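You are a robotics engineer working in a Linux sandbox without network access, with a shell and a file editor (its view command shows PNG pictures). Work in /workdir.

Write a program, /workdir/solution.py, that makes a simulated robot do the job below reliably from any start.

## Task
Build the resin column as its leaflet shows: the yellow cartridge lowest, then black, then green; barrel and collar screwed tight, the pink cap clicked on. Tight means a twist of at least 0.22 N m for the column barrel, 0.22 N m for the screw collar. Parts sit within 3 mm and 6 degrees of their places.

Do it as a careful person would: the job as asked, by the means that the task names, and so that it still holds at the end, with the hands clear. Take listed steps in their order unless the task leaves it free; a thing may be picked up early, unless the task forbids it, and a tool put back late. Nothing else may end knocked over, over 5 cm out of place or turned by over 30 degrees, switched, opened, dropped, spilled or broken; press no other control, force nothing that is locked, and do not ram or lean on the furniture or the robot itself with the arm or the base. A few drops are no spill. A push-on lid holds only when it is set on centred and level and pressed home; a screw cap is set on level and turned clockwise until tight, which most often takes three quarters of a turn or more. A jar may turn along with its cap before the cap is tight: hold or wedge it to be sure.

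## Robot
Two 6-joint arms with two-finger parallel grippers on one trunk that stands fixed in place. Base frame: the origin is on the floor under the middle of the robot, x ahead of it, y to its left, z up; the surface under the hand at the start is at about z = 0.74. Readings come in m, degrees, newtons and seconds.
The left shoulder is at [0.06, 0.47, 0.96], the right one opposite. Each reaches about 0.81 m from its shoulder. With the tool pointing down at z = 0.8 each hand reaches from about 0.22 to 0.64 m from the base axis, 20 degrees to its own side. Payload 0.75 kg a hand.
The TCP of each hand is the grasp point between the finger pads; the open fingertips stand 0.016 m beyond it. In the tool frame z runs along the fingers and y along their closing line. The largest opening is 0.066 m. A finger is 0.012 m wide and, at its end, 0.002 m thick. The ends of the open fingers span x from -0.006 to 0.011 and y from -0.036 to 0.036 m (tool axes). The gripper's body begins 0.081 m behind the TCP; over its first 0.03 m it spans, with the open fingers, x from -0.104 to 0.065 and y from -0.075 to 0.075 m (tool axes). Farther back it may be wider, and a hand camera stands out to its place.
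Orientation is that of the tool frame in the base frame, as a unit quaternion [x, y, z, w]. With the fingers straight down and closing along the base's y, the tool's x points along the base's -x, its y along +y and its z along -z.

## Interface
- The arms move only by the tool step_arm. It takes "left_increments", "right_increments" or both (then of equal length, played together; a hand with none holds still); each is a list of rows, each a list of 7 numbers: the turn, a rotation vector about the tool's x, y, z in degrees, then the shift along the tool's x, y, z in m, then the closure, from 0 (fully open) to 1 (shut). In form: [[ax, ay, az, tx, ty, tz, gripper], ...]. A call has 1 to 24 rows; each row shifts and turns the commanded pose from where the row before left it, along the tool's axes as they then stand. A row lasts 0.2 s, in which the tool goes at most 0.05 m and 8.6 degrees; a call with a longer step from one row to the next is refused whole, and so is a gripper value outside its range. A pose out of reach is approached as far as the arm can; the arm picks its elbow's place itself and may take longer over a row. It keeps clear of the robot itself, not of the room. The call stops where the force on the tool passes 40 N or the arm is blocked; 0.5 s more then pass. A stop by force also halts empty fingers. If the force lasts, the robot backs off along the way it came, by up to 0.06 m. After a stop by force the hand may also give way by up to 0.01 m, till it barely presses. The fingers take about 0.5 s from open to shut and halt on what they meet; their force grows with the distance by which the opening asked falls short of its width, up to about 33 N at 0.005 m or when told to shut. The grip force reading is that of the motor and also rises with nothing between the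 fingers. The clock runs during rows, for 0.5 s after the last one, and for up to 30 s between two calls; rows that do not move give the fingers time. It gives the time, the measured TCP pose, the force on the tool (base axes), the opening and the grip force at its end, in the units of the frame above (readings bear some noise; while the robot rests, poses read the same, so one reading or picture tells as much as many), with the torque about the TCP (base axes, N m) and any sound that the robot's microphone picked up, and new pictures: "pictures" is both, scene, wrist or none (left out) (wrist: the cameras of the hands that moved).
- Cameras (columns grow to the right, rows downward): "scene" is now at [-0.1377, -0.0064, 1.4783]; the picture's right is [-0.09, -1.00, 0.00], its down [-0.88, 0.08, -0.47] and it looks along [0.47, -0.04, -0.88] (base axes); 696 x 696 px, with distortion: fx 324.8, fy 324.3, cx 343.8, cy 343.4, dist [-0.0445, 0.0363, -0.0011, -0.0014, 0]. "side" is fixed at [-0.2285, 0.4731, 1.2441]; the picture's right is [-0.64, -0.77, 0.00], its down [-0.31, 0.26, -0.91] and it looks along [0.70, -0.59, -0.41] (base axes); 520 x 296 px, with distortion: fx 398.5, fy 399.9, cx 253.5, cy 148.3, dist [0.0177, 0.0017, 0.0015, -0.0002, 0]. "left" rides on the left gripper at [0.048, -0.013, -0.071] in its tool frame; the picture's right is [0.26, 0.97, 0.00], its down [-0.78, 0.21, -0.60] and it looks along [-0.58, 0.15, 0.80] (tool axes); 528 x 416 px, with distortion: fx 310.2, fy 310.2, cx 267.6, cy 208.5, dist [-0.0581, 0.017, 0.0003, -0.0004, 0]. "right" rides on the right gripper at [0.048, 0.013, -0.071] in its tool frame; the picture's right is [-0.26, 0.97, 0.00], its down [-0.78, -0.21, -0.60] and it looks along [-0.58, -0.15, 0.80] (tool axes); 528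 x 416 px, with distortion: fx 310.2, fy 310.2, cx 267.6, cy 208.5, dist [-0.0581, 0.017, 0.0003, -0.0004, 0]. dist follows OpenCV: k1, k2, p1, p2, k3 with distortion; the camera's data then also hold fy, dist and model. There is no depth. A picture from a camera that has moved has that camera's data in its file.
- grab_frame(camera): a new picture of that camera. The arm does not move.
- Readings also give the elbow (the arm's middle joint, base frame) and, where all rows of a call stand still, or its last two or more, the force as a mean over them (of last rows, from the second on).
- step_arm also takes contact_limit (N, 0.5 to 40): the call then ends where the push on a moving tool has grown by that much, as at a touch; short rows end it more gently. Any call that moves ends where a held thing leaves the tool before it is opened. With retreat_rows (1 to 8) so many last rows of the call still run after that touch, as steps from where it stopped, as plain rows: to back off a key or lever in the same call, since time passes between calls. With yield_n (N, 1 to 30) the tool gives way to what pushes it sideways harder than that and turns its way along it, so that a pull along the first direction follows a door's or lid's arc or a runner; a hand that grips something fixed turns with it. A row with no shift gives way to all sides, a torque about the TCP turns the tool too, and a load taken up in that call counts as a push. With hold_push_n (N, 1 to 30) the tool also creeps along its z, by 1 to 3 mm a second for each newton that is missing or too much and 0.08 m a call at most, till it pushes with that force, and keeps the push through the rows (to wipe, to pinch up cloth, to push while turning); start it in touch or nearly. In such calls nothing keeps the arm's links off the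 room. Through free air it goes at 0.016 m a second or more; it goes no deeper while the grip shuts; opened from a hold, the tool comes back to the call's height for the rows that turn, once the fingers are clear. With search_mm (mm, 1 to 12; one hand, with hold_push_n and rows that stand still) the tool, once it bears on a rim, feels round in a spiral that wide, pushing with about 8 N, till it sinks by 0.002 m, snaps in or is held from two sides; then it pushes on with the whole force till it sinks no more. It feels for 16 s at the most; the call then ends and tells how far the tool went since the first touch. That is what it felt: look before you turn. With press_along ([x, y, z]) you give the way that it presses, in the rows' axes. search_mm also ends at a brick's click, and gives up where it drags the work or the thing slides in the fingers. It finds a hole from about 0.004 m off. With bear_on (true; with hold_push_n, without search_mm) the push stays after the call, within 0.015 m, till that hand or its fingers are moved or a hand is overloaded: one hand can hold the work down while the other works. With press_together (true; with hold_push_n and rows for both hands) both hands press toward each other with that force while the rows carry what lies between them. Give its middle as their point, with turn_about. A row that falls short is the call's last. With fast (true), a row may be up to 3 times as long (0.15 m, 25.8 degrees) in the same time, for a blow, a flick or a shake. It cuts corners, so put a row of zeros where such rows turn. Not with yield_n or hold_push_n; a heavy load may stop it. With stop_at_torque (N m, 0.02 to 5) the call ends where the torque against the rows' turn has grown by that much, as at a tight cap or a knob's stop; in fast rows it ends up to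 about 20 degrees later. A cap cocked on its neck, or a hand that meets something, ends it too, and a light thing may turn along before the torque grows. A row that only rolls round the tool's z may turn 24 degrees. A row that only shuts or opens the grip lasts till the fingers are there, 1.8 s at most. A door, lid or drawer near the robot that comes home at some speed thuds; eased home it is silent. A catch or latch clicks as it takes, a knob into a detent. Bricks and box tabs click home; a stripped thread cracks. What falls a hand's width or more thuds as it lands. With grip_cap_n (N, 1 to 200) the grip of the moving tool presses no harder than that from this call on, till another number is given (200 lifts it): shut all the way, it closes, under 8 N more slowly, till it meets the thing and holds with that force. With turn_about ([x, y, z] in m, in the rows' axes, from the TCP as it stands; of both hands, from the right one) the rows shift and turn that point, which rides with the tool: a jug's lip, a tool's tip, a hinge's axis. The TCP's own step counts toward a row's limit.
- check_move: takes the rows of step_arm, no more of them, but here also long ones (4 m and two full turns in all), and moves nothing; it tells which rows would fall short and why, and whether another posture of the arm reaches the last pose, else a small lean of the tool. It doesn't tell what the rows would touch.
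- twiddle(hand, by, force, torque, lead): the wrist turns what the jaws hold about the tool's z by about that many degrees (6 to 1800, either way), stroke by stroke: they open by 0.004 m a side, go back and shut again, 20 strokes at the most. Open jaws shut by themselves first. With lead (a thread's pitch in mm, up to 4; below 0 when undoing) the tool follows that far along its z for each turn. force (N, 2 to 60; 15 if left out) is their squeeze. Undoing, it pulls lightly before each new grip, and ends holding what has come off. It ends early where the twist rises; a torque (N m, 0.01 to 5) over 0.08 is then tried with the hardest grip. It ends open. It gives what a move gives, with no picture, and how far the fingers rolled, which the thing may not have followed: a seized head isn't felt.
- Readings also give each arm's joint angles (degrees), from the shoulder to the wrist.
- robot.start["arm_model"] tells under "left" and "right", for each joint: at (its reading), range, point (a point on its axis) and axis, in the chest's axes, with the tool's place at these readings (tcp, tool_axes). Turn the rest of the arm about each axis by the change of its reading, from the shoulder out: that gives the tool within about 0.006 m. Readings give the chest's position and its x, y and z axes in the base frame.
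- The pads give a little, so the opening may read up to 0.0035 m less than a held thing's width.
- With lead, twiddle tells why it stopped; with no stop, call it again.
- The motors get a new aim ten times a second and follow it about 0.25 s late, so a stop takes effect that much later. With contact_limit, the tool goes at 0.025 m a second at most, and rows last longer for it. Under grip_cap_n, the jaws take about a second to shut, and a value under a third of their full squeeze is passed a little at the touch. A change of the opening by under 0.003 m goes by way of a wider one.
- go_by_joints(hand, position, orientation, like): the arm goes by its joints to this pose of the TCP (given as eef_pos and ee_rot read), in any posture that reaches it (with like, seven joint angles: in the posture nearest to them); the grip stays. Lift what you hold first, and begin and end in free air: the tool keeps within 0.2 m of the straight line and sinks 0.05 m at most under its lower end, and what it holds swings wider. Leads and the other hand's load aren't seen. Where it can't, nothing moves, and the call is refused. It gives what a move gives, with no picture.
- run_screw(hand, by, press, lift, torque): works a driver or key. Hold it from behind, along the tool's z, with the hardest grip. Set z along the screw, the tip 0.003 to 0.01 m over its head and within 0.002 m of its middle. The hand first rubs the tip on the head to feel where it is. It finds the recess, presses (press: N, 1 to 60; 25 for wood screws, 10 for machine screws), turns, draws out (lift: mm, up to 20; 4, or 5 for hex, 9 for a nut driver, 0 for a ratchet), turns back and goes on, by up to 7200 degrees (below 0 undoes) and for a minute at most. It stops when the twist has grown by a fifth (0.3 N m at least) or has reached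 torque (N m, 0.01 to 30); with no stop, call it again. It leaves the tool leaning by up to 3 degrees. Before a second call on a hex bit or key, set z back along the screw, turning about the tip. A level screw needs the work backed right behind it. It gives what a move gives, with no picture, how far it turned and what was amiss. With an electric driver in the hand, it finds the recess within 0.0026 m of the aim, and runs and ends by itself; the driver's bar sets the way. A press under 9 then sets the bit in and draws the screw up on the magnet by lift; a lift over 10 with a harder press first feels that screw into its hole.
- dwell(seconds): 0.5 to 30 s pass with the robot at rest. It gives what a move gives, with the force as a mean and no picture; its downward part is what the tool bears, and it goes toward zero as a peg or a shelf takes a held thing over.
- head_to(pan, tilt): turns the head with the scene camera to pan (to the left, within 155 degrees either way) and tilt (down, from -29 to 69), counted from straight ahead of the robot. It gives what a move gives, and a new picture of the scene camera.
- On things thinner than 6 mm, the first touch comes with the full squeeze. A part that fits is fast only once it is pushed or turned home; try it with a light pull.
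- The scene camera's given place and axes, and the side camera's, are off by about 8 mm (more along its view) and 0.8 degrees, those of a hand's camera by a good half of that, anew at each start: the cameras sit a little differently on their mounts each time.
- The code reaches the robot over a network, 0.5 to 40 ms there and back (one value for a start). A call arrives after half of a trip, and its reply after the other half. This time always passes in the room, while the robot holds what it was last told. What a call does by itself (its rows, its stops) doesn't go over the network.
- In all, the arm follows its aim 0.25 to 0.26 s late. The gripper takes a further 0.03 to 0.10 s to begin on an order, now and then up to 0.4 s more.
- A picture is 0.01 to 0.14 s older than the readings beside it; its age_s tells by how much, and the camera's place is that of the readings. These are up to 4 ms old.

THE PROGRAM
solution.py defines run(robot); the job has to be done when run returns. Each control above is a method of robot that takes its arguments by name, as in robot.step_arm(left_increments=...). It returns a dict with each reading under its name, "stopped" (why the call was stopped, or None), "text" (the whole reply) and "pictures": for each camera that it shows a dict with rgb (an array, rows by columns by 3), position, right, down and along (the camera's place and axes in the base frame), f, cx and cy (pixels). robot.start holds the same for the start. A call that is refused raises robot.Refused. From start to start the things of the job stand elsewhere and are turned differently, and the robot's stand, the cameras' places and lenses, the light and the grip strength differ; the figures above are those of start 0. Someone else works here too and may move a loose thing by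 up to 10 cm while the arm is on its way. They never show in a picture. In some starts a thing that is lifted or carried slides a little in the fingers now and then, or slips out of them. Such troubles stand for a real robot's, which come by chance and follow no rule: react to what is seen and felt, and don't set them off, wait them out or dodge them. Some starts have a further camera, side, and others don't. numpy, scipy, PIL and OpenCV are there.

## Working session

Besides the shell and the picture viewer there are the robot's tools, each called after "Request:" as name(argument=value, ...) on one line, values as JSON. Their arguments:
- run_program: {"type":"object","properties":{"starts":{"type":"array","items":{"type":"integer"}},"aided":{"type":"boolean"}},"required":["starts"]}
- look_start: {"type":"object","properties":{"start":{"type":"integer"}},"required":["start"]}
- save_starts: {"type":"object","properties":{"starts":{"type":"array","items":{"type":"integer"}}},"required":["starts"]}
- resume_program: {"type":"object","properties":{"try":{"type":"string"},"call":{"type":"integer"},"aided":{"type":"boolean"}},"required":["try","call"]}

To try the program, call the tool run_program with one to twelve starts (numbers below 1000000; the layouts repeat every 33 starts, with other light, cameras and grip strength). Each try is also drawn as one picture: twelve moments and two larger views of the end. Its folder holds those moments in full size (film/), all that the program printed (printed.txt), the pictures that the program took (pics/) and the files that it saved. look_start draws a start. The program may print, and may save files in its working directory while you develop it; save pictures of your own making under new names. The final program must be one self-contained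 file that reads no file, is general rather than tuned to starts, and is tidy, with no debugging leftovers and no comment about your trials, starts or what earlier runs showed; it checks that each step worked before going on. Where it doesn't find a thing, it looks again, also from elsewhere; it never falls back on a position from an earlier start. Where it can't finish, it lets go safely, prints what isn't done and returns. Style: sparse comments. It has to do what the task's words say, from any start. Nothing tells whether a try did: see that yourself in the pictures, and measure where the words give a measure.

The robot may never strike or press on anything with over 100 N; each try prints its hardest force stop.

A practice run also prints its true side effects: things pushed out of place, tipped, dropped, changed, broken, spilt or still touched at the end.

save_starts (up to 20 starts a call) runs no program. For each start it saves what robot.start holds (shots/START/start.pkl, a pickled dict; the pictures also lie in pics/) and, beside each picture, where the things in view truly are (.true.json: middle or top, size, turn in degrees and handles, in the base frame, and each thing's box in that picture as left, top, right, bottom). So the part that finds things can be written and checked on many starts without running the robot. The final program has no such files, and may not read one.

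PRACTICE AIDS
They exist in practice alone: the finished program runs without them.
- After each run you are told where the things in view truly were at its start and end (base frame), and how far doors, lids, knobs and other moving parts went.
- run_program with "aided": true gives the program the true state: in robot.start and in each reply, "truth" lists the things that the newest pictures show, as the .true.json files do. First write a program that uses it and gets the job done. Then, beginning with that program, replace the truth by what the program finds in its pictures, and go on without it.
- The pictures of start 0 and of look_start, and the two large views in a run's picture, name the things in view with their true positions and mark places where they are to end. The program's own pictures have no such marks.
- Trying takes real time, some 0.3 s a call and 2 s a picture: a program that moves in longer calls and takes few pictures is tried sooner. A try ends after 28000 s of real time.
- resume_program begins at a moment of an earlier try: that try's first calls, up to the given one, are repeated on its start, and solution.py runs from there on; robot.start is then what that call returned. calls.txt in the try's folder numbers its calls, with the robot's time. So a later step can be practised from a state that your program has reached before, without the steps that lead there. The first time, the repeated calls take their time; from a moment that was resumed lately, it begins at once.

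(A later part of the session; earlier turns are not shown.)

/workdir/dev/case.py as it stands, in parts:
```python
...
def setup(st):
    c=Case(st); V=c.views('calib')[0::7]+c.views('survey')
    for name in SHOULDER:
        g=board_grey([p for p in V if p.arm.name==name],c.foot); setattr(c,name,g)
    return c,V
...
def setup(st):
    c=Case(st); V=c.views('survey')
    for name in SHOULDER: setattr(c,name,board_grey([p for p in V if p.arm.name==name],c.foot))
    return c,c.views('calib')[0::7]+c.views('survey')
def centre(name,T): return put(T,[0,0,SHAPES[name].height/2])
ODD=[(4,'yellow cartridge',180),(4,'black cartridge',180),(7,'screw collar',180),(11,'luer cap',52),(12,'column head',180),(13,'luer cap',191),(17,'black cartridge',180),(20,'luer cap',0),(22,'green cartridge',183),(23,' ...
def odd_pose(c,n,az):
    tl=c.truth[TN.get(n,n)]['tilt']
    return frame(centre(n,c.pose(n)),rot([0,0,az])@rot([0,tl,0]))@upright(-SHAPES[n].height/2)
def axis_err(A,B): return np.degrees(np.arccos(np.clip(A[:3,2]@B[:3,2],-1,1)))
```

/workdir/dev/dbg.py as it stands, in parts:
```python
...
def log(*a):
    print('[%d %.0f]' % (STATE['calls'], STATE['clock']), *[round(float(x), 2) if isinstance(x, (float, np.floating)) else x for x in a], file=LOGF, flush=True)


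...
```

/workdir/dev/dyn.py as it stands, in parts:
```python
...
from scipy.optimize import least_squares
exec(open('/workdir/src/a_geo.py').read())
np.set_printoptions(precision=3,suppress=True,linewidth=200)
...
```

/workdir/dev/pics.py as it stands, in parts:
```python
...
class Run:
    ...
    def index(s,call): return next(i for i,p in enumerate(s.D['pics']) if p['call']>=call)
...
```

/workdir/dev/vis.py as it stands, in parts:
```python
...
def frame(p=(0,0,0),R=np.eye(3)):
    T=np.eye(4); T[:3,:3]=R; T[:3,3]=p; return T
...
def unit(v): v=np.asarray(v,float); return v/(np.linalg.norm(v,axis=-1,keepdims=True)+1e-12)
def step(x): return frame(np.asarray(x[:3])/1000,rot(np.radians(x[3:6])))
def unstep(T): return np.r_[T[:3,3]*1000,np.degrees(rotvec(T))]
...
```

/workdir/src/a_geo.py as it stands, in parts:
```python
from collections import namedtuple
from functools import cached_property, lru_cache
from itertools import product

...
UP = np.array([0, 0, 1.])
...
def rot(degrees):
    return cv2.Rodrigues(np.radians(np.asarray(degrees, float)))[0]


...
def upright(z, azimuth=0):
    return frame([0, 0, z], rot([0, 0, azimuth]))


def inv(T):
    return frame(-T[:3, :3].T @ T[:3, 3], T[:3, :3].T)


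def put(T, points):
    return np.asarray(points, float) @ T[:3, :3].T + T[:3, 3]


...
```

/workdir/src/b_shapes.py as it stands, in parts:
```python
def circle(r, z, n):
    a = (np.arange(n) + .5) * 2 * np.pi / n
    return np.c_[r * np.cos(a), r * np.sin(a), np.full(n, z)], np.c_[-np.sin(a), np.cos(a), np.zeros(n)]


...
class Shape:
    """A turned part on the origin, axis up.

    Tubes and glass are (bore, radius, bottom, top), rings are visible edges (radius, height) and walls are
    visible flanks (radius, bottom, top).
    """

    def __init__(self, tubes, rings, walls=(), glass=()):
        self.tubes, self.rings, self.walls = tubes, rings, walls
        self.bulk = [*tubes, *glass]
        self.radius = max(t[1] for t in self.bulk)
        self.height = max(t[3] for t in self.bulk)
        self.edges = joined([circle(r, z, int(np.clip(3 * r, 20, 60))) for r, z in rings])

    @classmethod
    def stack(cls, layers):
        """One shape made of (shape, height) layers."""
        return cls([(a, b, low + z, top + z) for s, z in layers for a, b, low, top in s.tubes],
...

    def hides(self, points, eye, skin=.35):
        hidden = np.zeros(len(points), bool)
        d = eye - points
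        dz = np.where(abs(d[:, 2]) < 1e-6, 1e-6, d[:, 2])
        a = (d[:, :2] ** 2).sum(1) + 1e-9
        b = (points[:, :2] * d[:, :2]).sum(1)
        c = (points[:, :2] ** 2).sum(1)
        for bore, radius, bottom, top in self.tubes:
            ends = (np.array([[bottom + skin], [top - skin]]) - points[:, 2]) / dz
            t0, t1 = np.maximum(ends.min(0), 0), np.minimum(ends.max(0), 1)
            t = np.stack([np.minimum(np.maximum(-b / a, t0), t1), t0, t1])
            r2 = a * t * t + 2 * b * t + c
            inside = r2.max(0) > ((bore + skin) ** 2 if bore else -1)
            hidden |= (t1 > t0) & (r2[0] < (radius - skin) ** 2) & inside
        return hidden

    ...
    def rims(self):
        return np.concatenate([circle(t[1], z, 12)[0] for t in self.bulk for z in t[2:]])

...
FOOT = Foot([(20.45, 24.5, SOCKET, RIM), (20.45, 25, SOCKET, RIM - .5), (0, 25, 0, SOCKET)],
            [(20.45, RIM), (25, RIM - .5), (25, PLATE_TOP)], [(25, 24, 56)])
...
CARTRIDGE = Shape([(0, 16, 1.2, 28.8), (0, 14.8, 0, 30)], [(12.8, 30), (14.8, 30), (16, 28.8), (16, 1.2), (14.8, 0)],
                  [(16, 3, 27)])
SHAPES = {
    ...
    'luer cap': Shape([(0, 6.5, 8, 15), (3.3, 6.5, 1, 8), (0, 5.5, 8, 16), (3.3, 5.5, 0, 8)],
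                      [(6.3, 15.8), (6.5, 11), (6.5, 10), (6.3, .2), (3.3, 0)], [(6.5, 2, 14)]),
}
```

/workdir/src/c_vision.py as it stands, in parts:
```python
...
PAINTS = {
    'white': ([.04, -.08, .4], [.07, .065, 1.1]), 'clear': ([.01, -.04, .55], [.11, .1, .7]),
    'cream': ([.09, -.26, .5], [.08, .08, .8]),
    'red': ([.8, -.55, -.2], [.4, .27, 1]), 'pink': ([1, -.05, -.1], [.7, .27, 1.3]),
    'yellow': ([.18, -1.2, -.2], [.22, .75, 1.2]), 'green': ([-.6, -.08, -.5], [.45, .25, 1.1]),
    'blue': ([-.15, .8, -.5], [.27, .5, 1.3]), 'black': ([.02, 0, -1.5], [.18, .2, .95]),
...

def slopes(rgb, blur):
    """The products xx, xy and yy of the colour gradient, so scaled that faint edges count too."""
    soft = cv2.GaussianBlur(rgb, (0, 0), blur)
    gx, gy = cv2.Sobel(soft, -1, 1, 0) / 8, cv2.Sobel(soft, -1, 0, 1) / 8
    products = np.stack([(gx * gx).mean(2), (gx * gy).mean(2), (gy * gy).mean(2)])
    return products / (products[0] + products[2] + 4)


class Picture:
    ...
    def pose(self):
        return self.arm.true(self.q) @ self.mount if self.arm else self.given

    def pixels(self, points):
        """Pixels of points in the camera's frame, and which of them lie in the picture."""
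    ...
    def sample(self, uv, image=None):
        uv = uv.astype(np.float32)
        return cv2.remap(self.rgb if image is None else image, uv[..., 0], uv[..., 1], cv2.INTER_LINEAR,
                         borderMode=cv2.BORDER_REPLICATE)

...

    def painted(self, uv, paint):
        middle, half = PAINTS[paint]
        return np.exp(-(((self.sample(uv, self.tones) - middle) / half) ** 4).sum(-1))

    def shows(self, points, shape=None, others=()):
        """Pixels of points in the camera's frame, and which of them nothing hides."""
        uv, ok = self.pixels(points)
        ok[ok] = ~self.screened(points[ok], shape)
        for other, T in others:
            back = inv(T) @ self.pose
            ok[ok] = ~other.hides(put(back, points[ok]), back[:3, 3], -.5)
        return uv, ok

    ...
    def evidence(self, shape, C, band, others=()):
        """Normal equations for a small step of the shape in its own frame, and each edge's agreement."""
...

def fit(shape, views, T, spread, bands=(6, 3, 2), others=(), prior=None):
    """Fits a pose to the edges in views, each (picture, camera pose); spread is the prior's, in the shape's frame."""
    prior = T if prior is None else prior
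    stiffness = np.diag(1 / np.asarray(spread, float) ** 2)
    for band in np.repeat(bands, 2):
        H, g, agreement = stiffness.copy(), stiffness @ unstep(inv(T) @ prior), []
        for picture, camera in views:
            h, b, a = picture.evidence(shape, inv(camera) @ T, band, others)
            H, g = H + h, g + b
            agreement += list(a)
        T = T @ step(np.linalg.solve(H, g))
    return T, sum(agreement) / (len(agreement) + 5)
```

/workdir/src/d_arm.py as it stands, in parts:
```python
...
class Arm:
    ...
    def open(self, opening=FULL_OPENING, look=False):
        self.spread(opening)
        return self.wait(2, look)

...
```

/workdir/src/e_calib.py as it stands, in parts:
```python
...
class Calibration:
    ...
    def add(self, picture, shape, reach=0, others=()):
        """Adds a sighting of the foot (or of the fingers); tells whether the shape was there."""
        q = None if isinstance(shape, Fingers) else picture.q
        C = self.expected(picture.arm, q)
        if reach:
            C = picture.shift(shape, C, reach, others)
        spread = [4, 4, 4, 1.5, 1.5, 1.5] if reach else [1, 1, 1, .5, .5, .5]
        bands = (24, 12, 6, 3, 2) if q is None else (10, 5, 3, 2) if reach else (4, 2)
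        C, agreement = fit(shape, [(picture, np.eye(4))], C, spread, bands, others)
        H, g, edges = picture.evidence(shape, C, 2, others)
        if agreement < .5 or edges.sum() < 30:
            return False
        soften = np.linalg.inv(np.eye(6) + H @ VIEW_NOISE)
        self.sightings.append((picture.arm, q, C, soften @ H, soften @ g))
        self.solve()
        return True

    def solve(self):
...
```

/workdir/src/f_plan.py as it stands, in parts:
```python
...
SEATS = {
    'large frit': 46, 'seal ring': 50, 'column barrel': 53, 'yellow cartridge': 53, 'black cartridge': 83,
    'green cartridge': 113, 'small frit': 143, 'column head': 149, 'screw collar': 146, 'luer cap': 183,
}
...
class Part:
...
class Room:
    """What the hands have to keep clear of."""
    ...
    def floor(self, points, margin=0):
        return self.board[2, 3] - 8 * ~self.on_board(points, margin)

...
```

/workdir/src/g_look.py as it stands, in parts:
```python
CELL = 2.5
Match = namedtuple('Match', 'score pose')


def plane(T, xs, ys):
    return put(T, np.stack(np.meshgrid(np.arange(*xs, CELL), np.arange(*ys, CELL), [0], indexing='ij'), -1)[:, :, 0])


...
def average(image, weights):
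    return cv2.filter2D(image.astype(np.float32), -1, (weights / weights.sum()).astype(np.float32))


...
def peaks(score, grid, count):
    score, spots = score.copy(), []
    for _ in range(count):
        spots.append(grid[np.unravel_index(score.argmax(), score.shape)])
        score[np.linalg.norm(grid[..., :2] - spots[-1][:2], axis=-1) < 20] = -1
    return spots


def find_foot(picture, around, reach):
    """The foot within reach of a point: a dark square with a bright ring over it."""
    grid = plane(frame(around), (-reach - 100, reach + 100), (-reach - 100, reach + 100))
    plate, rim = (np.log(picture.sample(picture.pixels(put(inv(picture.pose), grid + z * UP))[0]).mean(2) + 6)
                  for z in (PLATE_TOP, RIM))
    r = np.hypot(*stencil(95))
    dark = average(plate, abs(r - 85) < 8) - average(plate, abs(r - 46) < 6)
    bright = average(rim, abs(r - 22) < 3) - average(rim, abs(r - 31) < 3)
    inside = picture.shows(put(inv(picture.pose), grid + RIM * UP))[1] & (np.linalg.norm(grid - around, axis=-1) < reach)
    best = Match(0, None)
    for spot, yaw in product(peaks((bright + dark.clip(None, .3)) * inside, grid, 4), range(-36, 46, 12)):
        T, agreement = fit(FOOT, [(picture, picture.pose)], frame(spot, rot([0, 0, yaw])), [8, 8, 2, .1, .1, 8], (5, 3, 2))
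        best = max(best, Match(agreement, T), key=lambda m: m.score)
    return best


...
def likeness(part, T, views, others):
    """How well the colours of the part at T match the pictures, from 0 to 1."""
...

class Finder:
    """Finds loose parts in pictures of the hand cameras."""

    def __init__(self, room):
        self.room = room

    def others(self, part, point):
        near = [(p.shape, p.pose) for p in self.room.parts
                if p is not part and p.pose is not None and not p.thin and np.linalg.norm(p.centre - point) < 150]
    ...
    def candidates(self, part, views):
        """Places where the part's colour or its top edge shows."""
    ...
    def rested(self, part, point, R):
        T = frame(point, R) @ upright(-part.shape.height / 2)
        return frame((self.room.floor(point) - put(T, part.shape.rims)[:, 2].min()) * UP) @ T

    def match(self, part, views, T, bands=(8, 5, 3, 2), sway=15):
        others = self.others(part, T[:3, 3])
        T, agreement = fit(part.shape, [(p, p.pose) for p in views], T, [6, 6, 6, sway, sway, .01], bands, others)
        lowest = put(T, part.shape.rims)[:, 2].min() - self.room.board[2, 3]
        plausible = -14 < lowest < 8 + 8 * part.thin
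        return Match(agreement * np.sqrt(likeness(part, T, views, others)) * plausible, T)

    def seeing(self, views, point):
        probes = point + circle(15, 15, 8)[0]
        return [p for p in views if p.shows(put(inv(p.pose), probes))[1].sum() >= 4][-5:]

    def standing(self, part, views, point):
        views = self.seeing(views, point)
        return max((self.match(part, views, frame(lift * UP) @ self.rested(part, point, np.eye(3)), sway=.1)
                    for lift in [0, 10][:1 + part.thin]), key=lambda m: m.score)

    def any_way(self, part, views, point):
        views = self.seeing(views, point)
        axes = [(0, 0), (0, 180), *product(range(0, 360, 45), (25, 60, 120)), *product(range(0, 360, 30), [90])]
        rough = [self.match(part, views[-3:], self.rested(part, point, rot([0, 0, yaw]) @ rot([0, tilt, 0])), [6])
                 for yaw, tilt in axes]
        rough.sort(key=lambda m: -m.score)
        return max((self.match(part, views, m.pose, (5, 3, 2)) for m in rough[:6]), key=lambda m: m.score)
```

View /tmp/a.png

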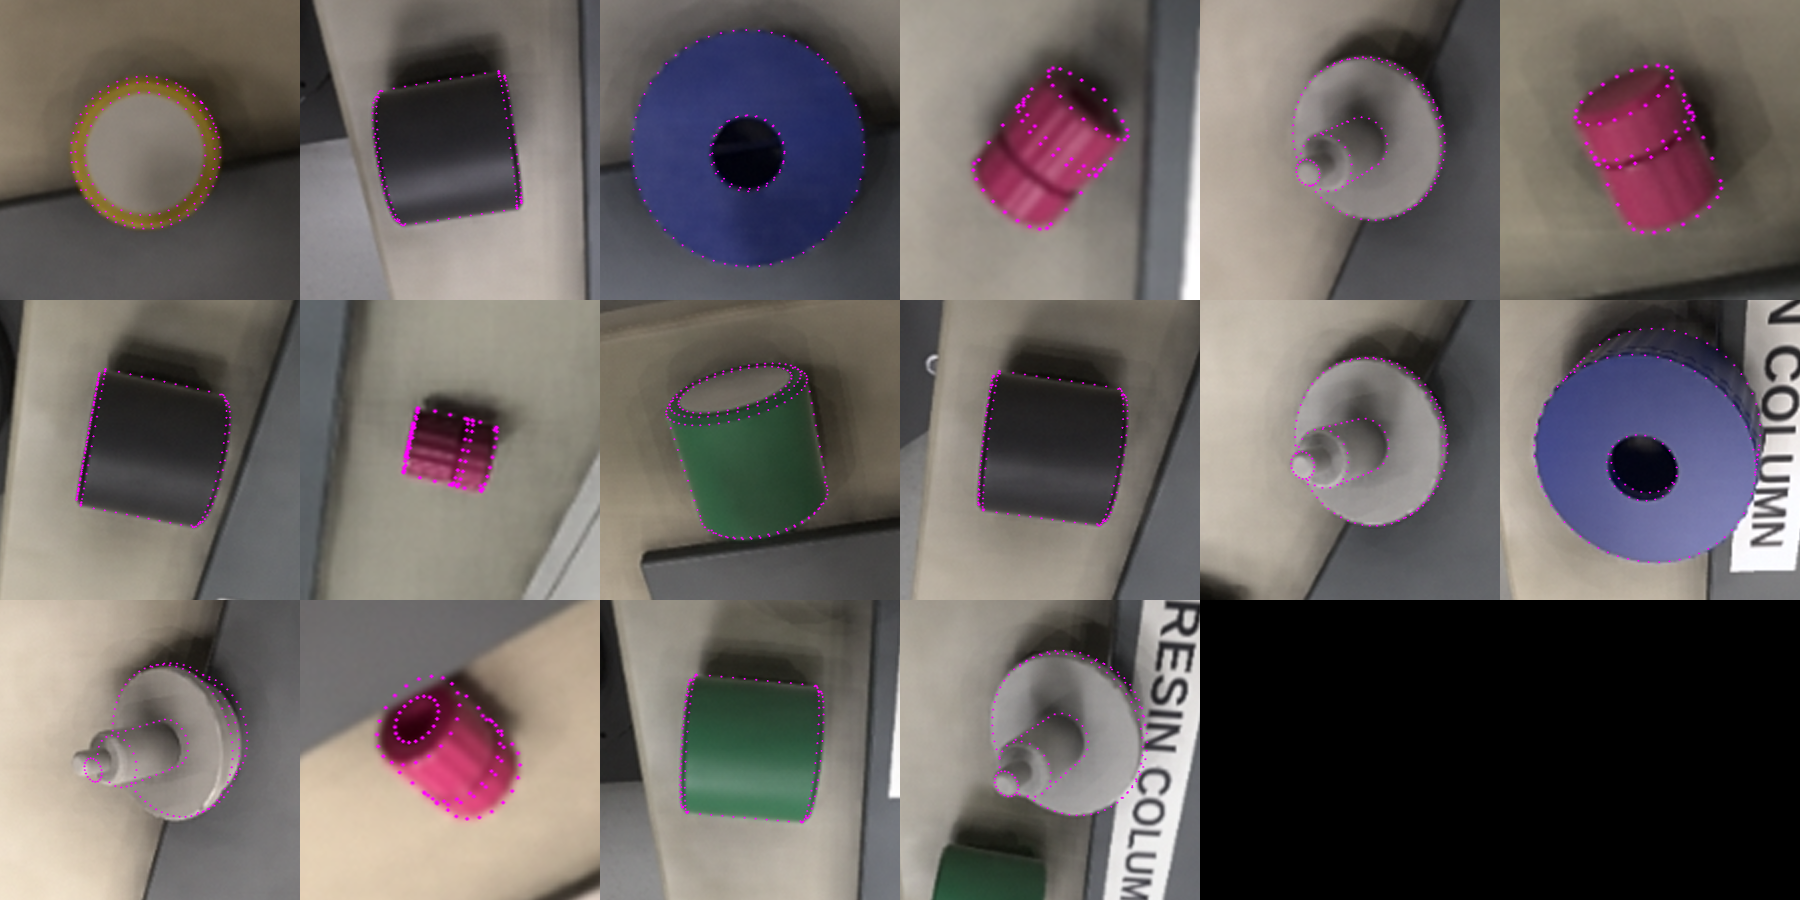

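```bash
cd /workdir && python - <<'E'
s=open('src/b_shapes.py').read()
s=s.replace('''    Tubes and glass are (bore, radius, bottom, top), rings are visible edges (radius, height) and walls are
    visible flanks (radius, bottom, top).
    """

    def __init__(self, tubes, rings, walls=(), glass=()):
        self.tubes, self.rings, self.walls = tubes, rings, walls
''','''    Tubes and glass are (bore, radius, bottom, top), rings are visible edges (radius, height) and walls are
    visible flanks (radius, bottom, top). Marks tell its ends apart: (lighter ring, darker ring, log contrast).
    """

    def __init__(self, tubes, rings, walls=(), glass=(), marks=()):
        self.tubes, self.rings, self.walls, self.marks = tubes, rings, walls, marks
''')
s=s.replace("                  [(16, 3, 27)])","                  [(16, 3, 27)], marks=[((8, 30), (14.2, 30), .6)])")
s=s.replace("[(6.5, 2, 14)]),\n","""[(6.5, 2, 14)],
                      marks=[((4.8, 0), (1.5, 0), .5), ((6.5, 12.7), (6.5, 10.5), .2), ((6.5, 8.3), (6.5, 10.5), .2)]),
""")
open('src/b_shapes.py','w').write(s)
s=open('src/g_look.py').read()
a=s.index('    def any_way')
s=s[:a]+'''    def any_way(self, part, views, point):
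        views = self.seeing(views, point)
        axes = [(0, 0), (0, 180), *product(range(0, 360, 45), (25, 55, 120)), *product(range(0, 360, 30), [90])]
        rough = [self.match(part, views[-3:], self.rested(part, point, rot([0, 0, yaw]) @ rot([0, tilt, 0])), (11, 6, 3))
                 for yaw, tilt in axes]
        found = best(self.match(part, views, m.pose, (5, 3, 2)) for m in sorted(rough, key=lambda m: -m.score)[:5])
        for turn in [[12, 0, 0], [-12, 0, 0], [0, 12, 0], [0, -12, 0]] * 2:
            found = best([found, self.match(part, views, part.shape.turned(found.pose, turn), (7, 4, 2))])
        ends = [found.pose, part.shape.turned(found.pose, [0, 180, 0])]
        if part.shape.marks:
            print('   marks', [round(marked(part.shape, T, views), 1) for T in ends])
            return self.match(part, views, max(ends, key=lambda T: marked(part.shape, T, views)), (3, 2))
        return found._replace(pose=min(ends, key=tilt_of)) if part.thin else found
'''
s=s.replace('''def plane(T''','''def best(matches):
    return max(matches, key=lambda match: match.score, default=Match(0, None))


def plane(T''',1)
s=s.replace('''    best = Match(0, None)
    for spot, yaw in product(peaks((bright + dark.clip(None, .3)) * inside, grid, 4), range(-36, 46, 12)):
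        T, agreement = fit(FOOT, [(picture, picture.pose)], frame(spot, rot([0, 0, yaw])), [8, 8, 2, .1, .1, 8], (5, 3, 2))
        best = max(best, Match(agreement, T), key=lambda m: m.score)
    return best
''','''    return best(fit(FOOT, [picture], frame(spot, rot([0, 0, yaw])), [8, 8, 2, .1, .1, 8], (5, 3, 2))
                for spot in peaks((bright + dark.clip(None, .3)) * inside, grid, 4) for yaw in range(-36, 46, 12))
''')
s=s.replace('''class Finder:''','''def marked(shape, T, views):
    """The weight of evidence that the shape's marks are where the pose puts them."""
    total = 0
    for picture, (light, dark, contrast) in product(views, shape.marks):
        C, tones, ok = inv(picture.pose) @ T, [], True
        eye = inv(C)[:3, 3]
        for r, z in (light, dark):
            points = circle(r, z, 16)[0]
            normals = circle(1, 0, 16)[0] if 0 < z < shape.height else np.sign(z - 1) * UP
            uv, shown = picture.shows(put(C, points))
            ok &= shown & ((unit(eye - points) * normals).sum(1) > .3)
            tones.append(picture.sample(uv[None], picture.tones)[0, :, 2])
        total += ((tones[0] - tones[1]) / contrast - .5).clip(-.5, .5)[ok].sum()
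    return total


class Finder:''')
s=s.replace("Match = namedtuple('Match', 'score pose')\n","")
s=s.replace('''        T, agreement = fit(part.shape, [(p, p.pose) for p in views], T, [6, 6, 6, sway, sway, .01], bands, others)''',
'''        agreement, T = fit(part.shape, views, T, [6, 6, 6, sway, sway, .01], bands, others)''')
s=s.replace('''        return max((self.match(part, views, frame(lift * UP) @ self.rested(part, point, np.eye(3)), sway=.1)
                    for lift in [0, 10][:1 + part.thin]), key=lambda m: m.score)''','''        return best(self.match(part, views, frame(lift * UP) @ self.rested(part, point, np.eye(3)), sway=.1)
                    for lift in [0, 10][:1 + part.thin])''')
open('src/g_look.py','w').write(s)
s=open('src/b_shapes.py').read()
s=s.replace('''    def hides(self, points, eye, skin=.35):''','''    def turned(self, T, degrees):
        """The pose T, turned about the shape's middle."""
        return T @ frame([0, 0, self.height / 2], rot(degrees)) @ upright(-self.height / 2)

    def hides(self, points, eye, skin=.35):''',1)
open('src/b_shapes.py','w').write(s)
s=open('src/c_vision.py').read()
a=s.index('def fit(')
s=s[:a]+'''def fit(shape, views, T, spread, bands=(6, 3, 2), others=(), prior=None, camera=None):
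    """Fits a pose to the edges in the pictures. Spread is the prior's, in the shape's frame; with a camera pose
    given, T is in that frame of reference."""
    prior = T if prior is None else prior
    stiffness = np.diag(1 / np.asarray(spread, float) ** 2)
    for band in np.repeat(bands, 2):
        H, g, agreement = stiffness.copy(), stiffness @ unstep(inv(T) @ prior), []
        for picture in views:
            h, b, a = picture.evidence(shape, inv(picture.pose if camera is None else camera) @ T, band, others)
            H, g = H + h, g + b
            agreement += list(a)
        T = T @ step(np.linalg.solve(H, g))
    return Match(sum(agreement) / (len(agreement) + 5), T)
'''
s=s.replace('''

def slopes(''','''Match = namedtuple('Match', 'score pose')


def slopes(''',1)
open('src/c_vision.py','w').write(s)
s=open('src/e_calib.py').read()
s=s.replace("C, agreement = fit(shape, [(picture, np.eye(4))], C, spread, bands, others)","agreement, C = fit(shape, [picture], C, spread, bands, others, camera=np.eye(4))")
open('src/e_calib.py','w').write(s)
E
sed -i "s/(11,'luer cap',52)/(11,'luer cap',232)/" dev/case.py
cat > /tmp/v2.py <<'E'
exec(open('/workdir/dev/case.py').read())
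rng=np.random.default_rng(0)
for st,n,az in ODD[int(sys.argv[1])::2]:
    c,V=setup(st); parts=[Part(k) for k in SEATS]; room=Room(parts,c.foot); F=Finder(room); p=Part(n)
    W=c.views('close '+n); T0=odd_pose(c,n,az); true=centre(n,T0); t=time.time()
    def show(m): return '%.2f e%.0f ax%.0f'%(m.score,np.linalg.norm(centre(n,m.pose)-true),axis_err(m.pose,T0))
    s=min(F.candidates(p,V)[0],key=lambda s:np.linalg.norm(s-true))
    m=F.any_way(p,V,s); at=centre(n,m.pose)
    print(st,n,'survey',show(m),'CLOSE',[show(F.any_way(p,w,at)) for w in (W,W[:2],W[1:])],'%.0fs'%(time.time()-t),flush=True)
E
(python /tmp/v2.py 0 > /tmp/o1 2>&1 &  python /tmp/v2.py 1 > /tmp/o2 2>&1; wait); cat /tmp/o1 /tmp/o2 | awk '/marks/{printf "%s", $0; next} {print "\n" $0}' | sed 's/   marks//g'
```

```text
 [np.float32(3.3), np.float32(0.0)] [np.float32(12.6), np.float32(0.0)] [np.float32(3.1), np.float32(0.0)] [np.float32(9.2), np.float32(0.0)]
4 yellow cartridge survey 0.57 e2 ax0 CLOSE ['0.66 e2 ax0', '0.34 e2 ax8', '0.70 e2 ax0'] 4s

7 screw collar survey 0.64 e4 ax8 CLOSE ['0.73 e3 ax1', '0.73 e3 ax1', '0.72 e3 ax1'] 4s

12 column head survey 0.58 e2 ax1 CLOSE ['0.68 e2 ax0', '0.69 e2 ax1', '0.72 e2 ax1'] 5s
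 [np.float32(0.0), np.float32(0.0)] [np.float32(0.0), np.float32(0.0)] [np.float32(0.0), np.float32(0.0)] [np.float32(0.0), np.float32(0.0)]
17 black cartridge survey 0.29 e1 ax175 CLOSE ['0.46 e2 ax1', '0.47 e2 ax1', '0.43 e2 ax1'] 5s
 [np.float32(0.0), np.float32(0.0)] [np.float32(3.9), np.float32(0.0)] [np.float32(3.9), np.float32(0.0)] [np.float32(0.0), np.float32(0.0)]
22 green cartridge survey 0.61 e1 ax2 CLOSE ['0.58 e1 ax1', '0.62 e1 ax1', '0.61 e2 ax2'] 4s

23 column head survey 0.78 e5 ax1 CLOSE ['0.72 e1 ax1', '0.73 e1 ax1', '0.72 e1 ax1'] 4s

28 column head survey 0.61 e4 ax28 CLOSE ['0.60 e5 ax1', '0.60 e5 ax4', '0.64 e4 ax1'] 4s
 [np.float32(0.0), np.float32(0.0)] [np.float32(3.3), np.float32(0.0)] [np.float32(0.0), np.float32(0.0)] [np.float32(3.2), np.float32(0.0)]
30 green cartridge survey 0.55 e4 ax179 CLOSE ['0.57 e2 ax0', '0.60 e2 ax2', '0.57 e2 ax1'] 4s
 [np.float32(0.0), np.float32(0.0)] [np.float32(4.0), np.float32(0.0)] [np.float32(0.0), np.float32(0.0)] [np.float32(4.0), np.float32(0.0)]
4 black cartridge survey 0.34 e1 ax1 CLOSE ['0.48 e2 ax2', '0.49 e1 ax177', '0.52 e2 ax2'] 4s
 [np.float32(-2.7), np.float32(-12.1)] [np.float32(-7.1), np.float32(-16.5)] [np.float32(3.2), np.float32(-24.5)] [np.float32(-8.4), np.float32(-11.3)]
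11 luer cap survey 0.44 e2 ax12 CLOSE ['0.43 e1 ax0', '0.45 e2 ax151', '0.48 e2 ax1'] 4s
 [np.float32(3.4), np.float32(-4.1)] [np.float32(3.2), np.float32(-24.5)] [np.float32(0.0), np.float32(-10.1)] [np.float32(-4.1), np.float32(-10.6)]
13 luer cap survey 0.59 e14 ax87 CLOSE ['0.49 e3 ax4', '0.33 e7 ax72', '0.33 e5 ax7'] 3s
 [np.float32(-8.1), np.float32(-38.8)] [np.float32(-4.6), np.float32(-12.3)] [np.float32(-0.8), np.float32(-3.0)] [np.float32(-3.4), np.float32(-15.5)]
20 luer cap survey 0.32 e7 ax110 CLOSE ['0.42 e3 ax91', '0.43 e5 ax90', '0.41 e9 ax132'] 4s
 [np.float32(0.0), np.float32(0.0)] [np.float32(2.0), np.float32(0.0)] [np.float32(0.0), np.float32(0.0)] [np.float32(1.5), np.float32(0.0)]
23 black cartridge survey 0.40 e1 ax1 CLOSE ['0.42 e2 ax1', '0.43 e2 ax1', '0.42 e2 ax1'] 4s

25 screw collar survey 0.50 e2 ax4 CLOSE ['0.65 e1 ax1', '0.62 e1 ax1', '0.69 e1 ax1'] 4s
 [np.float32(-5.1), np.float32(-38.5)] [np.float32(-1.5), np.float32(-37.7)] [np.float32(-0.8), np.float32(-15.8)] [np.float32(-1.4), np.float32(-14.5)]
28 luer cap survey 0.40 e9 ax134 CLOSE ['0.34 e10 ax170', '0.43 e9 ax131', '0.36 e6 ax129'] 4s

30 column head survey 0.60 e2 ax2 CLOSE ['0.57 e2 ax1', '0.60 e2 ax1', '0.62 e2 ax1'] 4s
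```

```bash
cd /workdir && cat > /tmp/v.py <<'E'
exec(open('/workdir/dev/case.py').read())
for st,n,az in ODD:
    if n!='luer cap': continue
    c,V=setup(st); p=Part(n); W=c.views('close '+n)
    a,T=fit(p.shape,W,odd_pose(c,n,az),[6,6,6,8,8,.01],(10,6,4,3,2))
    for w in W:
        C=inv(w.pose)@T; eye=inv(C)[:3,3]; prof=[]
        ok=(unit(eye-circle(6.5,8,32)[0])*circle(1,0,32)[0]).sum(1)>.5
        for z in np.arange(2,14.1,.5):
            uv,_=w.pixels(put(C,circle(6.5,z,32)[0][ok])); prof.append(np.log(w.sample(uv[None])[0].mean(1)+6).mean())
        prof=np.array(prof); 
        ends=[]
        for z,sg in ((0,-1),(16,1)):
            if sg*unit(eye-[0,0,z])[2]>.2:
                ends=[z,round(sg*unit(eye-[0,0,z])[2],2)]+[np.log(w.sample(w.pixels(put(C,circle(r,z,16)[0]))[0][None])[0].mean(1)+6).mean().round(2) for r in (1,2,3,4,5)]
        print(st,'d%.0f'%np.linalg.norm(eye),((prof-np.median(prof))*100).round().astype(int),np.array(ends))
E
python /tmp/v.py
```

```text
11 d147 [ -2  -1   0   0   0   0   0   0   0   0   1   1   1  -6 -22 -37 -28 -10  -2   0   0   1   1   1   1] [0.   0.28 3.32 3.43 3.61 3.76 3.9 ]
11 d151 [ -5  -4  -3  -3  -3  -3  -2  -1   0   1   1   1   0  -1 -10 -23 -16   2   9  10  10  11  11  11  12] []
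11 d146 [  0   1   1   1   2   1   1   1   0  -1  -2  -3  -4 -10 -20 -27 -15  -3   0   0   0   0   0   1   0] [16.    0.26  4.18  4.18  4.18  4.2   4.26]
13 d148 [ -2  -1  -1  -1   0   0   1   1   1   1   0   0  -1  -2  -5 -12 -29 -21  -4   0   1   2   3   3   4] [16.    0.36  4.26  4.26  4.26  4.27  4.28]
13 d149 [  1   1   0   1   0   1   0   0  -1  -1  -2  -3  -4  -6 -15 -33 -25  -3   1   0   1   0   0   0   0] []
13 d147 [ -1   0   0   1   1   1   0   0   1   1   1   0   0  -1  -4 -13 -34 -23  -4   0   0   0   0   0   0] []
20 d231 [  0   1   1   0  -2  -2   0   1   0  -1  -2  -1   0  -8 -24 -33 -16  -1   1   1   1   1   1   2   2] []
20 d156 [ -1   0   1   1   2   1   2   1   0   0   0  -1  -1  -2 -10 -14 -10  -3   0   0   0   0   0   0  -2] [0.   0.57 3.28 3.4  3.62 3.98 4.  ]
20 d437 [-6 -1  1  2  3  2  2  2  1  1  0  0  0  0  0  0  0  0  0  0  0  0  0  0  0] [0.   0.82 5.16 5.   4.75 4.58 4.6 ]
28 d152 [-2 -1 -1  0  0  0  0  0  0  0  0 -1 -2 -5 -8 -8 -7 -3 -1  0  1  0  0  1  4] [0.   0.67 3.54 3.6  3.76 4.03 4.23]
28 d145 [ -1  -1  -1   0   0   0   1   1   1   1   0   0   0  -1  -4 -11 -17 -16  -9  -3   0   1   1   1   1] [0.   0.53 3.56 3.53 3.58 3.68 3.82]
28 d148 [  1   0   0   0   1   2   2   2   2   2   1   1   0  -3 -13 -24 -25 -14  -5  -2  -3  -3  -4  -3  -4] []
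```

```bash
cd /workdir && python - <<'E'
s=open('src/b_shapes.py').read()
s=s.replace("(6.5, 11), (6.5, 10), (6.3, .2)","(6.5, 10.1), (6.5, 9.1), (6.3, .2)")
s=s.replace("marks=[((4.8, 0), (1.5, 0), .5), ((6.5, 12.7), (6.5, 10.5), .2), ((6.5, 8.3), (6.5, 10.5), .2)]","marks=[((4.8, 0), (1.5, 0), .3), ((6.5, 11.8), (6.5, 9.6), .12), ((6.5, 7.4), (6.5, 9.6), .12)]")
open('src/b_shapes.py','w').write(s)
s=open('src/g_look.py').read()
s=s.replace('''def marked(''','''def overflow(part, T, views):
    """The share of the silhouette round which the part's colour goes on."""
    shares = [0]
    for picture in views:
        uv, ok = picture.pixels(put(inv(picture.pose) @ T, part.shape.rims))
        if ok.all():
            hull = cv2.convexHull(uv.astype(np.float32))[:, 0]
            sides = np.roll(hull, -1, 0) - hull
            outside = hull + sides / 2 + 2.5 * unit(sides)[:, ::-1] * [1, -1]
            shares.append(np.average(picture.painted(outside[None], part.paint)[0], weights=np.hypot(*sides.T)))
    return sum(shares) / max(1, len(shares) - 1)


def marked(''',1)
s=s.replace('''        lowest = put(T, part.shape.rims)[:, 2].min() - self.room.board[2, 3]
        plausible = -14 < lowest < 8 + 8 * part.thin
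        return Match(agreement * np.sqrt(likeness(part, T, views, others)) * plausible, T)
''','''        rims = put(T, part.shape.rims)
        afloat, sunk = ((rims[:, 2] - self.room.floor(rims, margin)).min() for margin in (4, -4))
        resting = np.exp(-(max(afloat - 3 - 10 * part.thin, -sunk - 3, 0) / 5) ** 2)
        colours = np.sqrt(likeness(part, T, views, others)) * (1 - overflow(part, T, views))
        return Match(agreement * colours * resting, T)
''')
s=s.replace("            print('   marks', [round(marked(part.shape, T, views), 1) for T in ends])\n","            print('   marks', [round(float(marked(part.shape, T, views)), 1) for T in ends])\n")
open('src/g_look.py','w').write(s)
s=open('src/b_shapes.py').read()
s=s.replace("np.concatenate([circle(t[1], z, 12)[0] for t in self.bulk for z in t[2:]])","np.concatenate([circle(t[1], z, 20)[0] for t in self.bulk for z in t[2:]])")
open('src/b_shapes.py','w').write(s)
E
cat > /tmp/v2.py <<'E'
exec(open('/workdir/dev/case.py').read())
rng=np.random.default_rng(0)
for st,n,az in ODD[int(sys.argv[1])::2]:
    c,V=setup(st); parts=[Part(k) for k in SEATS]; room=Room(parts,c.foot); F=Finder(room); p=Part(n)
    W=c.views('close '+n); T0=odd_pose(c,n,az); true=centre(n,T0); t=time.time()
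    def show(m): return '%.2f e%.0f ax%.0f'%(m.score,np.linalg.norm(centre(n,m.pose)-true),axis_err(m.pose,T0))
    def start(V):
        s=min(F.candidates(p,V)[0],key=lambda s:np.linalg.norm(s-true)); return s
    m=F.any_way(p,V,start(V))
    print(st,n,'survey',show(m),'CLOSE',[show(F.any_way(p,w,start(w)))+' s%.0f'%np.linalg.norm((start(w)-true)[:2]) for w in (W,W[:2],W[1:])],'%.0fs'%(time.time()-t),flush=True)
E
(python /tmp/v2.py 0 > /tmp/o1 2>&1 &  python /tmp/v2.py 1 > /tmp/o2 2>&1; wait); cat /tmp/o1 /tmp/o2 | awk '/marks/{printf "%s", $0; next} {print " " $0}' | sed 's/   marks//g'
```

```text
 [3.3, 0.0] [12.5, 0.0] [4.6, 0.0] [9.2, 0.0] 4 yellow cartridge survey 0.52 e2 ax0 CLOSE ['0.61 e2 ax0 s2', '0.29 e1 ax9 s4', '0.67 e2 ax0 s2'] 5s
 7 screw collar survey 0.62 e4 ax7 CLOSE ['0.72 e3 ax1 s4', '0.72 e3 ax1 s4', '0.71 e3 ax1 s4'] 5s
 12 column head survey 0.45 e2 ax1 CLOSE ['0.51 e2 ax0 s4', '0.47 e3 ax1 s3', '0.57 e2 ax0 s4'] 5s
 [0.0, 0.0] [0.0, 0.0] [0.0, 0.0] [0.0, 0.0] 17 black cartridge survey 0.26 e1 ax175 CLOSE ['0.42 e2 ax1 s4', '0.45 e2 ax1 s5', '0.15 e5 ax83 s5'] 6s
 [0.0, 0.0] [3.9, 0.0] [3.9, 0.0] [0.0, 0.0] 22 green cartridge survey 0.60 e1 ax2 CLOSE ['0.56 e1 ax1 s1', '0.60 e1 ax1 s3', '0.60 e2 ax2 s1'] 5s
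 23 column head survey 0.61 e2 ax3 CLOSE ['0.59 e1 ax1 s6', '0.57 e1 ax1 s6', '0.63 e1 ax1 s6'] 5s
 28 column head survey 0.51 e3 ax28 CLOSE ['0.33 e3 ax11 s6', '0.29 e3 ax32 s4', '0.32 e6 ax51 s6'] 5s
 [0.0, 0.0] [3.3, 0.0] [0.0, 0.0] [3.2, 0.0] 30 green cartridge survey 0.53 e4 ax179 CLOSE ['0.55 e2 ax0 s2', '0.59 e2 ax2 s2', '0.56 e2 ax1 s2'] 5s
 [0.0, 0.0] [4.0, 0.0] [0.0, 0.0] [0.0, 0.0] 4 black cartridge survey 0.32 e1 ax1 CLOSE ['0.43 e2 ax2 s5', '0.44 e1 ax2 s5', '0.23 e6 ax89 s7'] 5s
 [4.4, -8.3] [15.1, -16.1] [17.8, -11.5] [8.8, -10.9] 11 luer cap survey 0.37 e2 ax12 CLOSE ['0.42 e1 ax0 s1', '0.42 e1 ax7 s1', '0.45 e2 ax0 s1'] 4s
 [2.9, -5.4] [14.7, -20.7] [10.6, -14.9] [8.4, -10.3] 13 luer cap survey 0.47 e3 ax4 CLOSE ['0.47 e3 ax1 s4', '0.48 e3 ax1 s4', '0.48 e3 ax1 s4'] 4s
 [-5.5, -19.5] [-0.4, -16.5] [11.7, -11.8] [-5.9, -11.0] 20 luer cap survey 0.32 e3 ax2 CLOSE ['0.42 e2 ax2 s4', '0.51 e2 ax2 s4', '0.46 e4 ax3 s6'] 5s
 [0.0, 0.0] [0.0, 4.4] [0.0, 0.0] [4.4, 0.0] 23 black cartridge survey 0.38 e1 ax1 CLOSE ['0.39 e2 ax0 s6', '0.42 e2 ax1 s5', '0.37 e2 ax1 s6'] 5s
 25 screw collar survey 0.50 e2 ax4 CLOSE ['0.63 e1 ax1 s1', '0.62 e1 ax1 s2', '0.68 e1 ax2 s3'] 5s
 [15.0, -20.7] [27.1, -16.5] [-10.8, 21.4] [18.9, -11.4] 28 luer cap survey 0.35 e1 ax5 CLOSE ['0.42 e2 ax1 s5', '0.42 e2 ax1 s5', '0.43 e2 ax1 s2'] 5s
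 30 column head survey 0.42 e2 ax3 CLOSE ['0.34 e101 ax70 s97', '0.09 e67 ax144 s66', '0.08 e12 ax116 s13'] 4s
```

```bash
cd /workdir && python - <<'E'
s=open('src/a_geo.py').read()
s=s.replace("from collections import namedtuple\n","from collections import namedtuple\nfrom copy import copy\n")
open('src/a_geo.py','w').write(s)
s=open('src/c_vision.py').read()
s=s.replace('''    def painted(self, uv, paint):
        middle, half = PAINTS[paint]
        return np.exp(-(((self.sample(uv, self.tones) - middle) / half) ** 4).sum(-1))
''','''    @lru_cache(maxsize=24)
    def keyed(self, paint):
        """A copy with a fourth channel that marks the paint, so that its borders stand out."""
        middle, half = np.float32(PAINTS[paint])
        match = np.exp(-np.square(np.square((self.tones - middle) / half)).sum(-1))
        twin = copy(self)
        twin.rgb = np.dstack([self.rgb, KEY * match])
        return twin

    def painted(self, uv, paint):
        return self.keyed(paint).sample(uv)[..., 3] / KEY
''')
s=s.replace("Match = namedtuple","KEY = 80\nMatch = namedtuple")
open('src/c_vision.py','w').write(s)
s=open('src/g_look.py').read()
s=s.replace("agreement, T = fit(part.shape, views, T, [6, 6, 6, sway, sway, .01], bands, others)","agreement, T = fit(part.shape, [p.keyed(part.paint) for p in views], T, [6, 6, 6, sway, sway, .01], bands, others)")
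open('src/g_look.py','w').write(s)
E
sed -i 's/s=min(F.candidates(p,V)\[0\],key=lambda s:np.linalg.norm(s-true)); return s/s=min(F.candidates(p,V)[0],key=lambda s:np.linalg.norm(s-true)); return s if np.linalg.norm((s-true)[:2])<12 else true+[4,4,0]/' /tmp/v2.py
(python /tmp/v2.py 0 > /tmp/o1 2>&1 &  python /tmp/v2.py 1 > /tmp/o2 2>&1; wait); cat /tmp/o1 /tmp/o2 | grep -v marks
```

```text
4 yellow cartridge survey 0.51 e2 ax1 CLOSE ['0.61 e2 ax1 s2', '0.21 e3 ax6 s4', '0.67 e2 ax1 s2'] 5s
7 screw collar survey 0.64 e3 ax4 CLOSE ['0.67 e3 ax1 s4', '0.69 e3 ax3 s4', '0.67 e3 ax1 s4'] 5s
12 column head survey 0.46 e3 ax17 CLOSE ['0.52 e2 ax0 s4', '0.48 e2 ax1 s3', '0.59 e2 ax0 s4'] 5s
17 black cartridge survey 0.26 e1 ax175 CLOSE ['0.42 e2 ax0 s4', '0.44 e2 ax1 s5', '0.17 e4 ax29 s5'] 5s
22 green cartridge survey 0.59 e2 ax2 CLOSE ['0.53 e1 ax1 s1', '0.56 e1 ax1 s3', '0.55 e2 ax2 s1'] 5s
23 column head survey 0.66 e2 ax1 CLOSE ['0.60 e1 ax1 s6', '0.59 e1 ax1 s6', '0.64 e1 ax1 s6'] 5s
28 column head survey 0.49 e3 ax28 CLOSE ['0.35 e3 ax11 s6', '0.29 e4 ax31 s4', '0.31 e6 ax50 s6'] 5s
30 green cartridge survey 0.52 e4 ax179 CLOSE ['0.52 e2 ax1 s2', '0.58 e2 ax2 s2', '0.52 e2 ax1 s2'] 6s
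4 black cartridge survey 0.32 e1 ax1 CLOSE ['0.43 e2 ax2 s5', '0.43 e2 ax2 s5', '0.46 e2 ax2 s5'] 5s
11 luer cap survey 0.44 e1 ax1 CLOSE ['0.41 e1 ax0 s1', '0.42 e1 ax155 s1', '0.42 e2 ax0 s1'] 4s
13 luer cap survey 0.46 e6 ax4 CLOSE ['0.46 e3 ax2 s4', '0.46 e3 ax1 s4', '0.48 e2 ax7 s4'] 4s
20 luer cap survey 0.33 e3 ax1 CLOSE ['0.41 e2 ax2 s4', '0.50 e2 ax2 s4', '0.44 e4 ax3 s6'] 5s
23 black cartridge survey 0.38 e1 ax1 CLOSE ['0.16 e8 ax91 s6', '0.41 e2 ax2 s5', '0.37 e2 ax1 s6'] 5s
25 screw collar survey 0.49 e1 ax4 CLOSE ['0.64 e1 ax1 s1', '0.63 e1 ax1 s2', '0.68 e1 ax2 s3'] 5s
28 luer cap survey 0.37 e1 ax7 CLOSE ['0.45 e2 ax2 s5', '0.46 e2 ax2 s5', '0.48 e3 ax1 s2'] 5s
30 column head survey 0.46 e2 ax3 CLOSE ['0.35 e1 ax0 s6', '0.35 e1 ax0 s6', '0.38 e2 ax0 s6'] 5s
```

```bash
cd /workdir && python - <<'E'
s=open('src/a_geo.py').read()
s=s.replace("from copy import copy\n","")
open('src/a_geo.py','w').write(s)
s=open('src/c_vision.py').read()
a=s.index('    @lru_cache(maxsize=24)'); b=s.index('    def shows(')
s=s[:a]+'''    def painted(self, uv, paint):
        middle, half = np.float32(PAINTS[paint])
        return np.exp(-np.square(np.square((self.sample(uv, self.tones) - middle) / half)).sum(-1))

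'''+s[b:]
s=s.replace("KEY = 80\n","")
open('src/c_vision.py','w').write(s)
s=open('src/g_look.py').read()
s=s.replace("[p.keyed(part.paint) for p in views]","views")
a=s.index('    def any_way')
s=s[:a]+'''    def any_way(self, part, views, point):
        """The best of all ways to lie, lean or stand near the point."""
        views, shape = self.seeing(views, point), part.shape
        if not views:
            return best([])
        band = int(np.clip(2600 / np.linalg.norm(views[-1].pose[:3, 3] - point), 6, 18))
        bands = (band, band // 2, 4)
        axes = [(0, 0), (0, 180), *product(range(0, 360, 45), (25, 55, 120)), *product(range(0, 360, 30), [90])]
        rough = [self.match(part, views[-3:], self.rested(part, point, rot([0, 0, yaw]) @ rot([0, tilt, 0])), bands)
                 for yaw, tilt in axes]
        found = best(self.match(part, views, m.pose, (6, 3, 2)) for m in sorted(rough, key=lambda m: -m.score)[:6])
        for nudge in np.random.default_rng(1).normal(size=(20, 6)) * [2.5, 2.5, 2, 15, 15, 0]:
            found = best([found, self.match(part, views, frame(nudge[:3]) @ shape.turned(found.pose, nudge[3:]), (9, 5, 2))])
        ends = [found.pose, shape.turned(found.pose, [0, 180, 0])]
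        if shape.marks:
            return self.match(part, views, max(ends, key=lambda T: marked(shape, T, views)), (3, 2))
        return found._replace(pose=min(ends, key=tilt_of)) if part.thin else found
'''
open('src/g_look.py','w').write(s)
E
cat > /tmp/v2.py <<'E'
exec(open('/workdir/dev/case.py').read())
rng=np.random.default_rng(0)
for st,n,az in ODD[int(sys.argv[1])::2]:
    c,V=setup(st); parts=[Part(k) for k in SEATS]; room=Room(parts,c.foot); F=Finder(room); p=Part(n)
    W=c.views('close '+n); T0=odd_pose(c,n,az); true=centre(n,T0); t=time.time()
    def show(m): return '%.2f e%.0f ax%.0f'%(m.score,np.linalg.norm(centre(n,m.pose)-true),axis_err(m.pose,T0))
    print(st,n,[show(F.any_way(p,W,true+d)) for d in circle(7,0,5)[0]],'%.0fs'%(time.time()-t),flush=True)
E
(python /tmp/v2.py 0 > /tmp/o1 2>&1 &  python /tmp/v2.py 1 > /tmp/o2 2>&1; wait); cat /tmp/o1 /tmp/o2 | grep -v marks
```

```text
4 yellow cartridge ['0.33 e1 ax9', '0.61 e2 ax1', '0.61 e2 ax0', '0.61 e2 ax1', '0.61 e2 ax1'] 9s
7 screw collar ['0.07 e16 ax78', '0.72 e3 ax1', '0.72 e3 ax1', '0.72 e3 ax1', '0.09 e17 ax61'] 8s
12 column head ['0.50 e2 ax1', '0.50 e2 ax1', '0.50 e2 ax0', '0.51 e2 ax1', '0.50 e2 ax1'] 8s
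17 black cartridge ['0.42 e2 ax1', '0.42 e2 ax1', '0.43 e2 ax1', '0.42 e2 ax1', '0.42 e2 ax1'] 8s
22 green cartridge ['0.56 e1 ax1', '0.56 e1 ax1', '0.56 e1 ax1', '0.56 e1 ax1', '0.56 e1 ax1'] 8s
23 column head ['0.59 e1 ax1', '0.58 e1 ax1', '0.59 e1 ax1', '0.59 e1 ax1', '0.60 e1 ax1'] 8s
28 column head ['0.29 e6 ax39', '0.49 e5 ax1', '0.49 e5 ax1', '0.49 e5 ax1', '0.49 e5 ax1'] 8s
30 green cartridge ['0.54 e2 ax1', '0.55 e2 ax0', '0.55 e2 ax0', '0.55 e2 ax0', '0.34 e1 ax89'] 7s
4 black cartridge ['0.43 e2 ax2', '0.43 e2 ax2', '0.43 e2 ax2', '0.43 e2 ax2', '0.43 e2 ax2'] 9s
11 luer cap ['0.34 e1 ax150', '0.41 e1 ax0', '0.42 e1 ax0', '0.42 e1 ax0', '0.16 e4 ax95'] 7s
13 luer cap ['0.24 e3 ax177', '0.48 e3 ax1', '0.47 e3 ax1', '0.47 e3 ax1', '0.23 e5 ax17'] 7s
20 luer cap ['0.31 e3 ax91', '0.29 e5 ax91', '0.29 e3 ax90', '0.16 e4 ax96', '0.42 e2 ax2'] 6s
23 black cartridge ['0.39 e2 ax1', '0.39 e2 ax1', '0.39 e2 ax1', '0.40 e2 ax1', '0.39 e2 ax1'] 8s
25 screw collar ['0.63 e1 ax1', '0.64 e1 ax1', '0.63 e1 ax1', '0.63 e1 ax1', '0.63 e1 ax1'] 7s
28 luer cap ['0.42 e2 ax1', '0.42 e2 ax1', '0.17 e2 ax99', '0.42 e2 ax1', '0.42 e2 ax1'] 6s
30 column head ['0.31 e2 ax2', '0.33 e2 ax1', '0.34 e2 ax1', '0.32 e2 ax1', '0.26 e1 ax5'] 8s
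```

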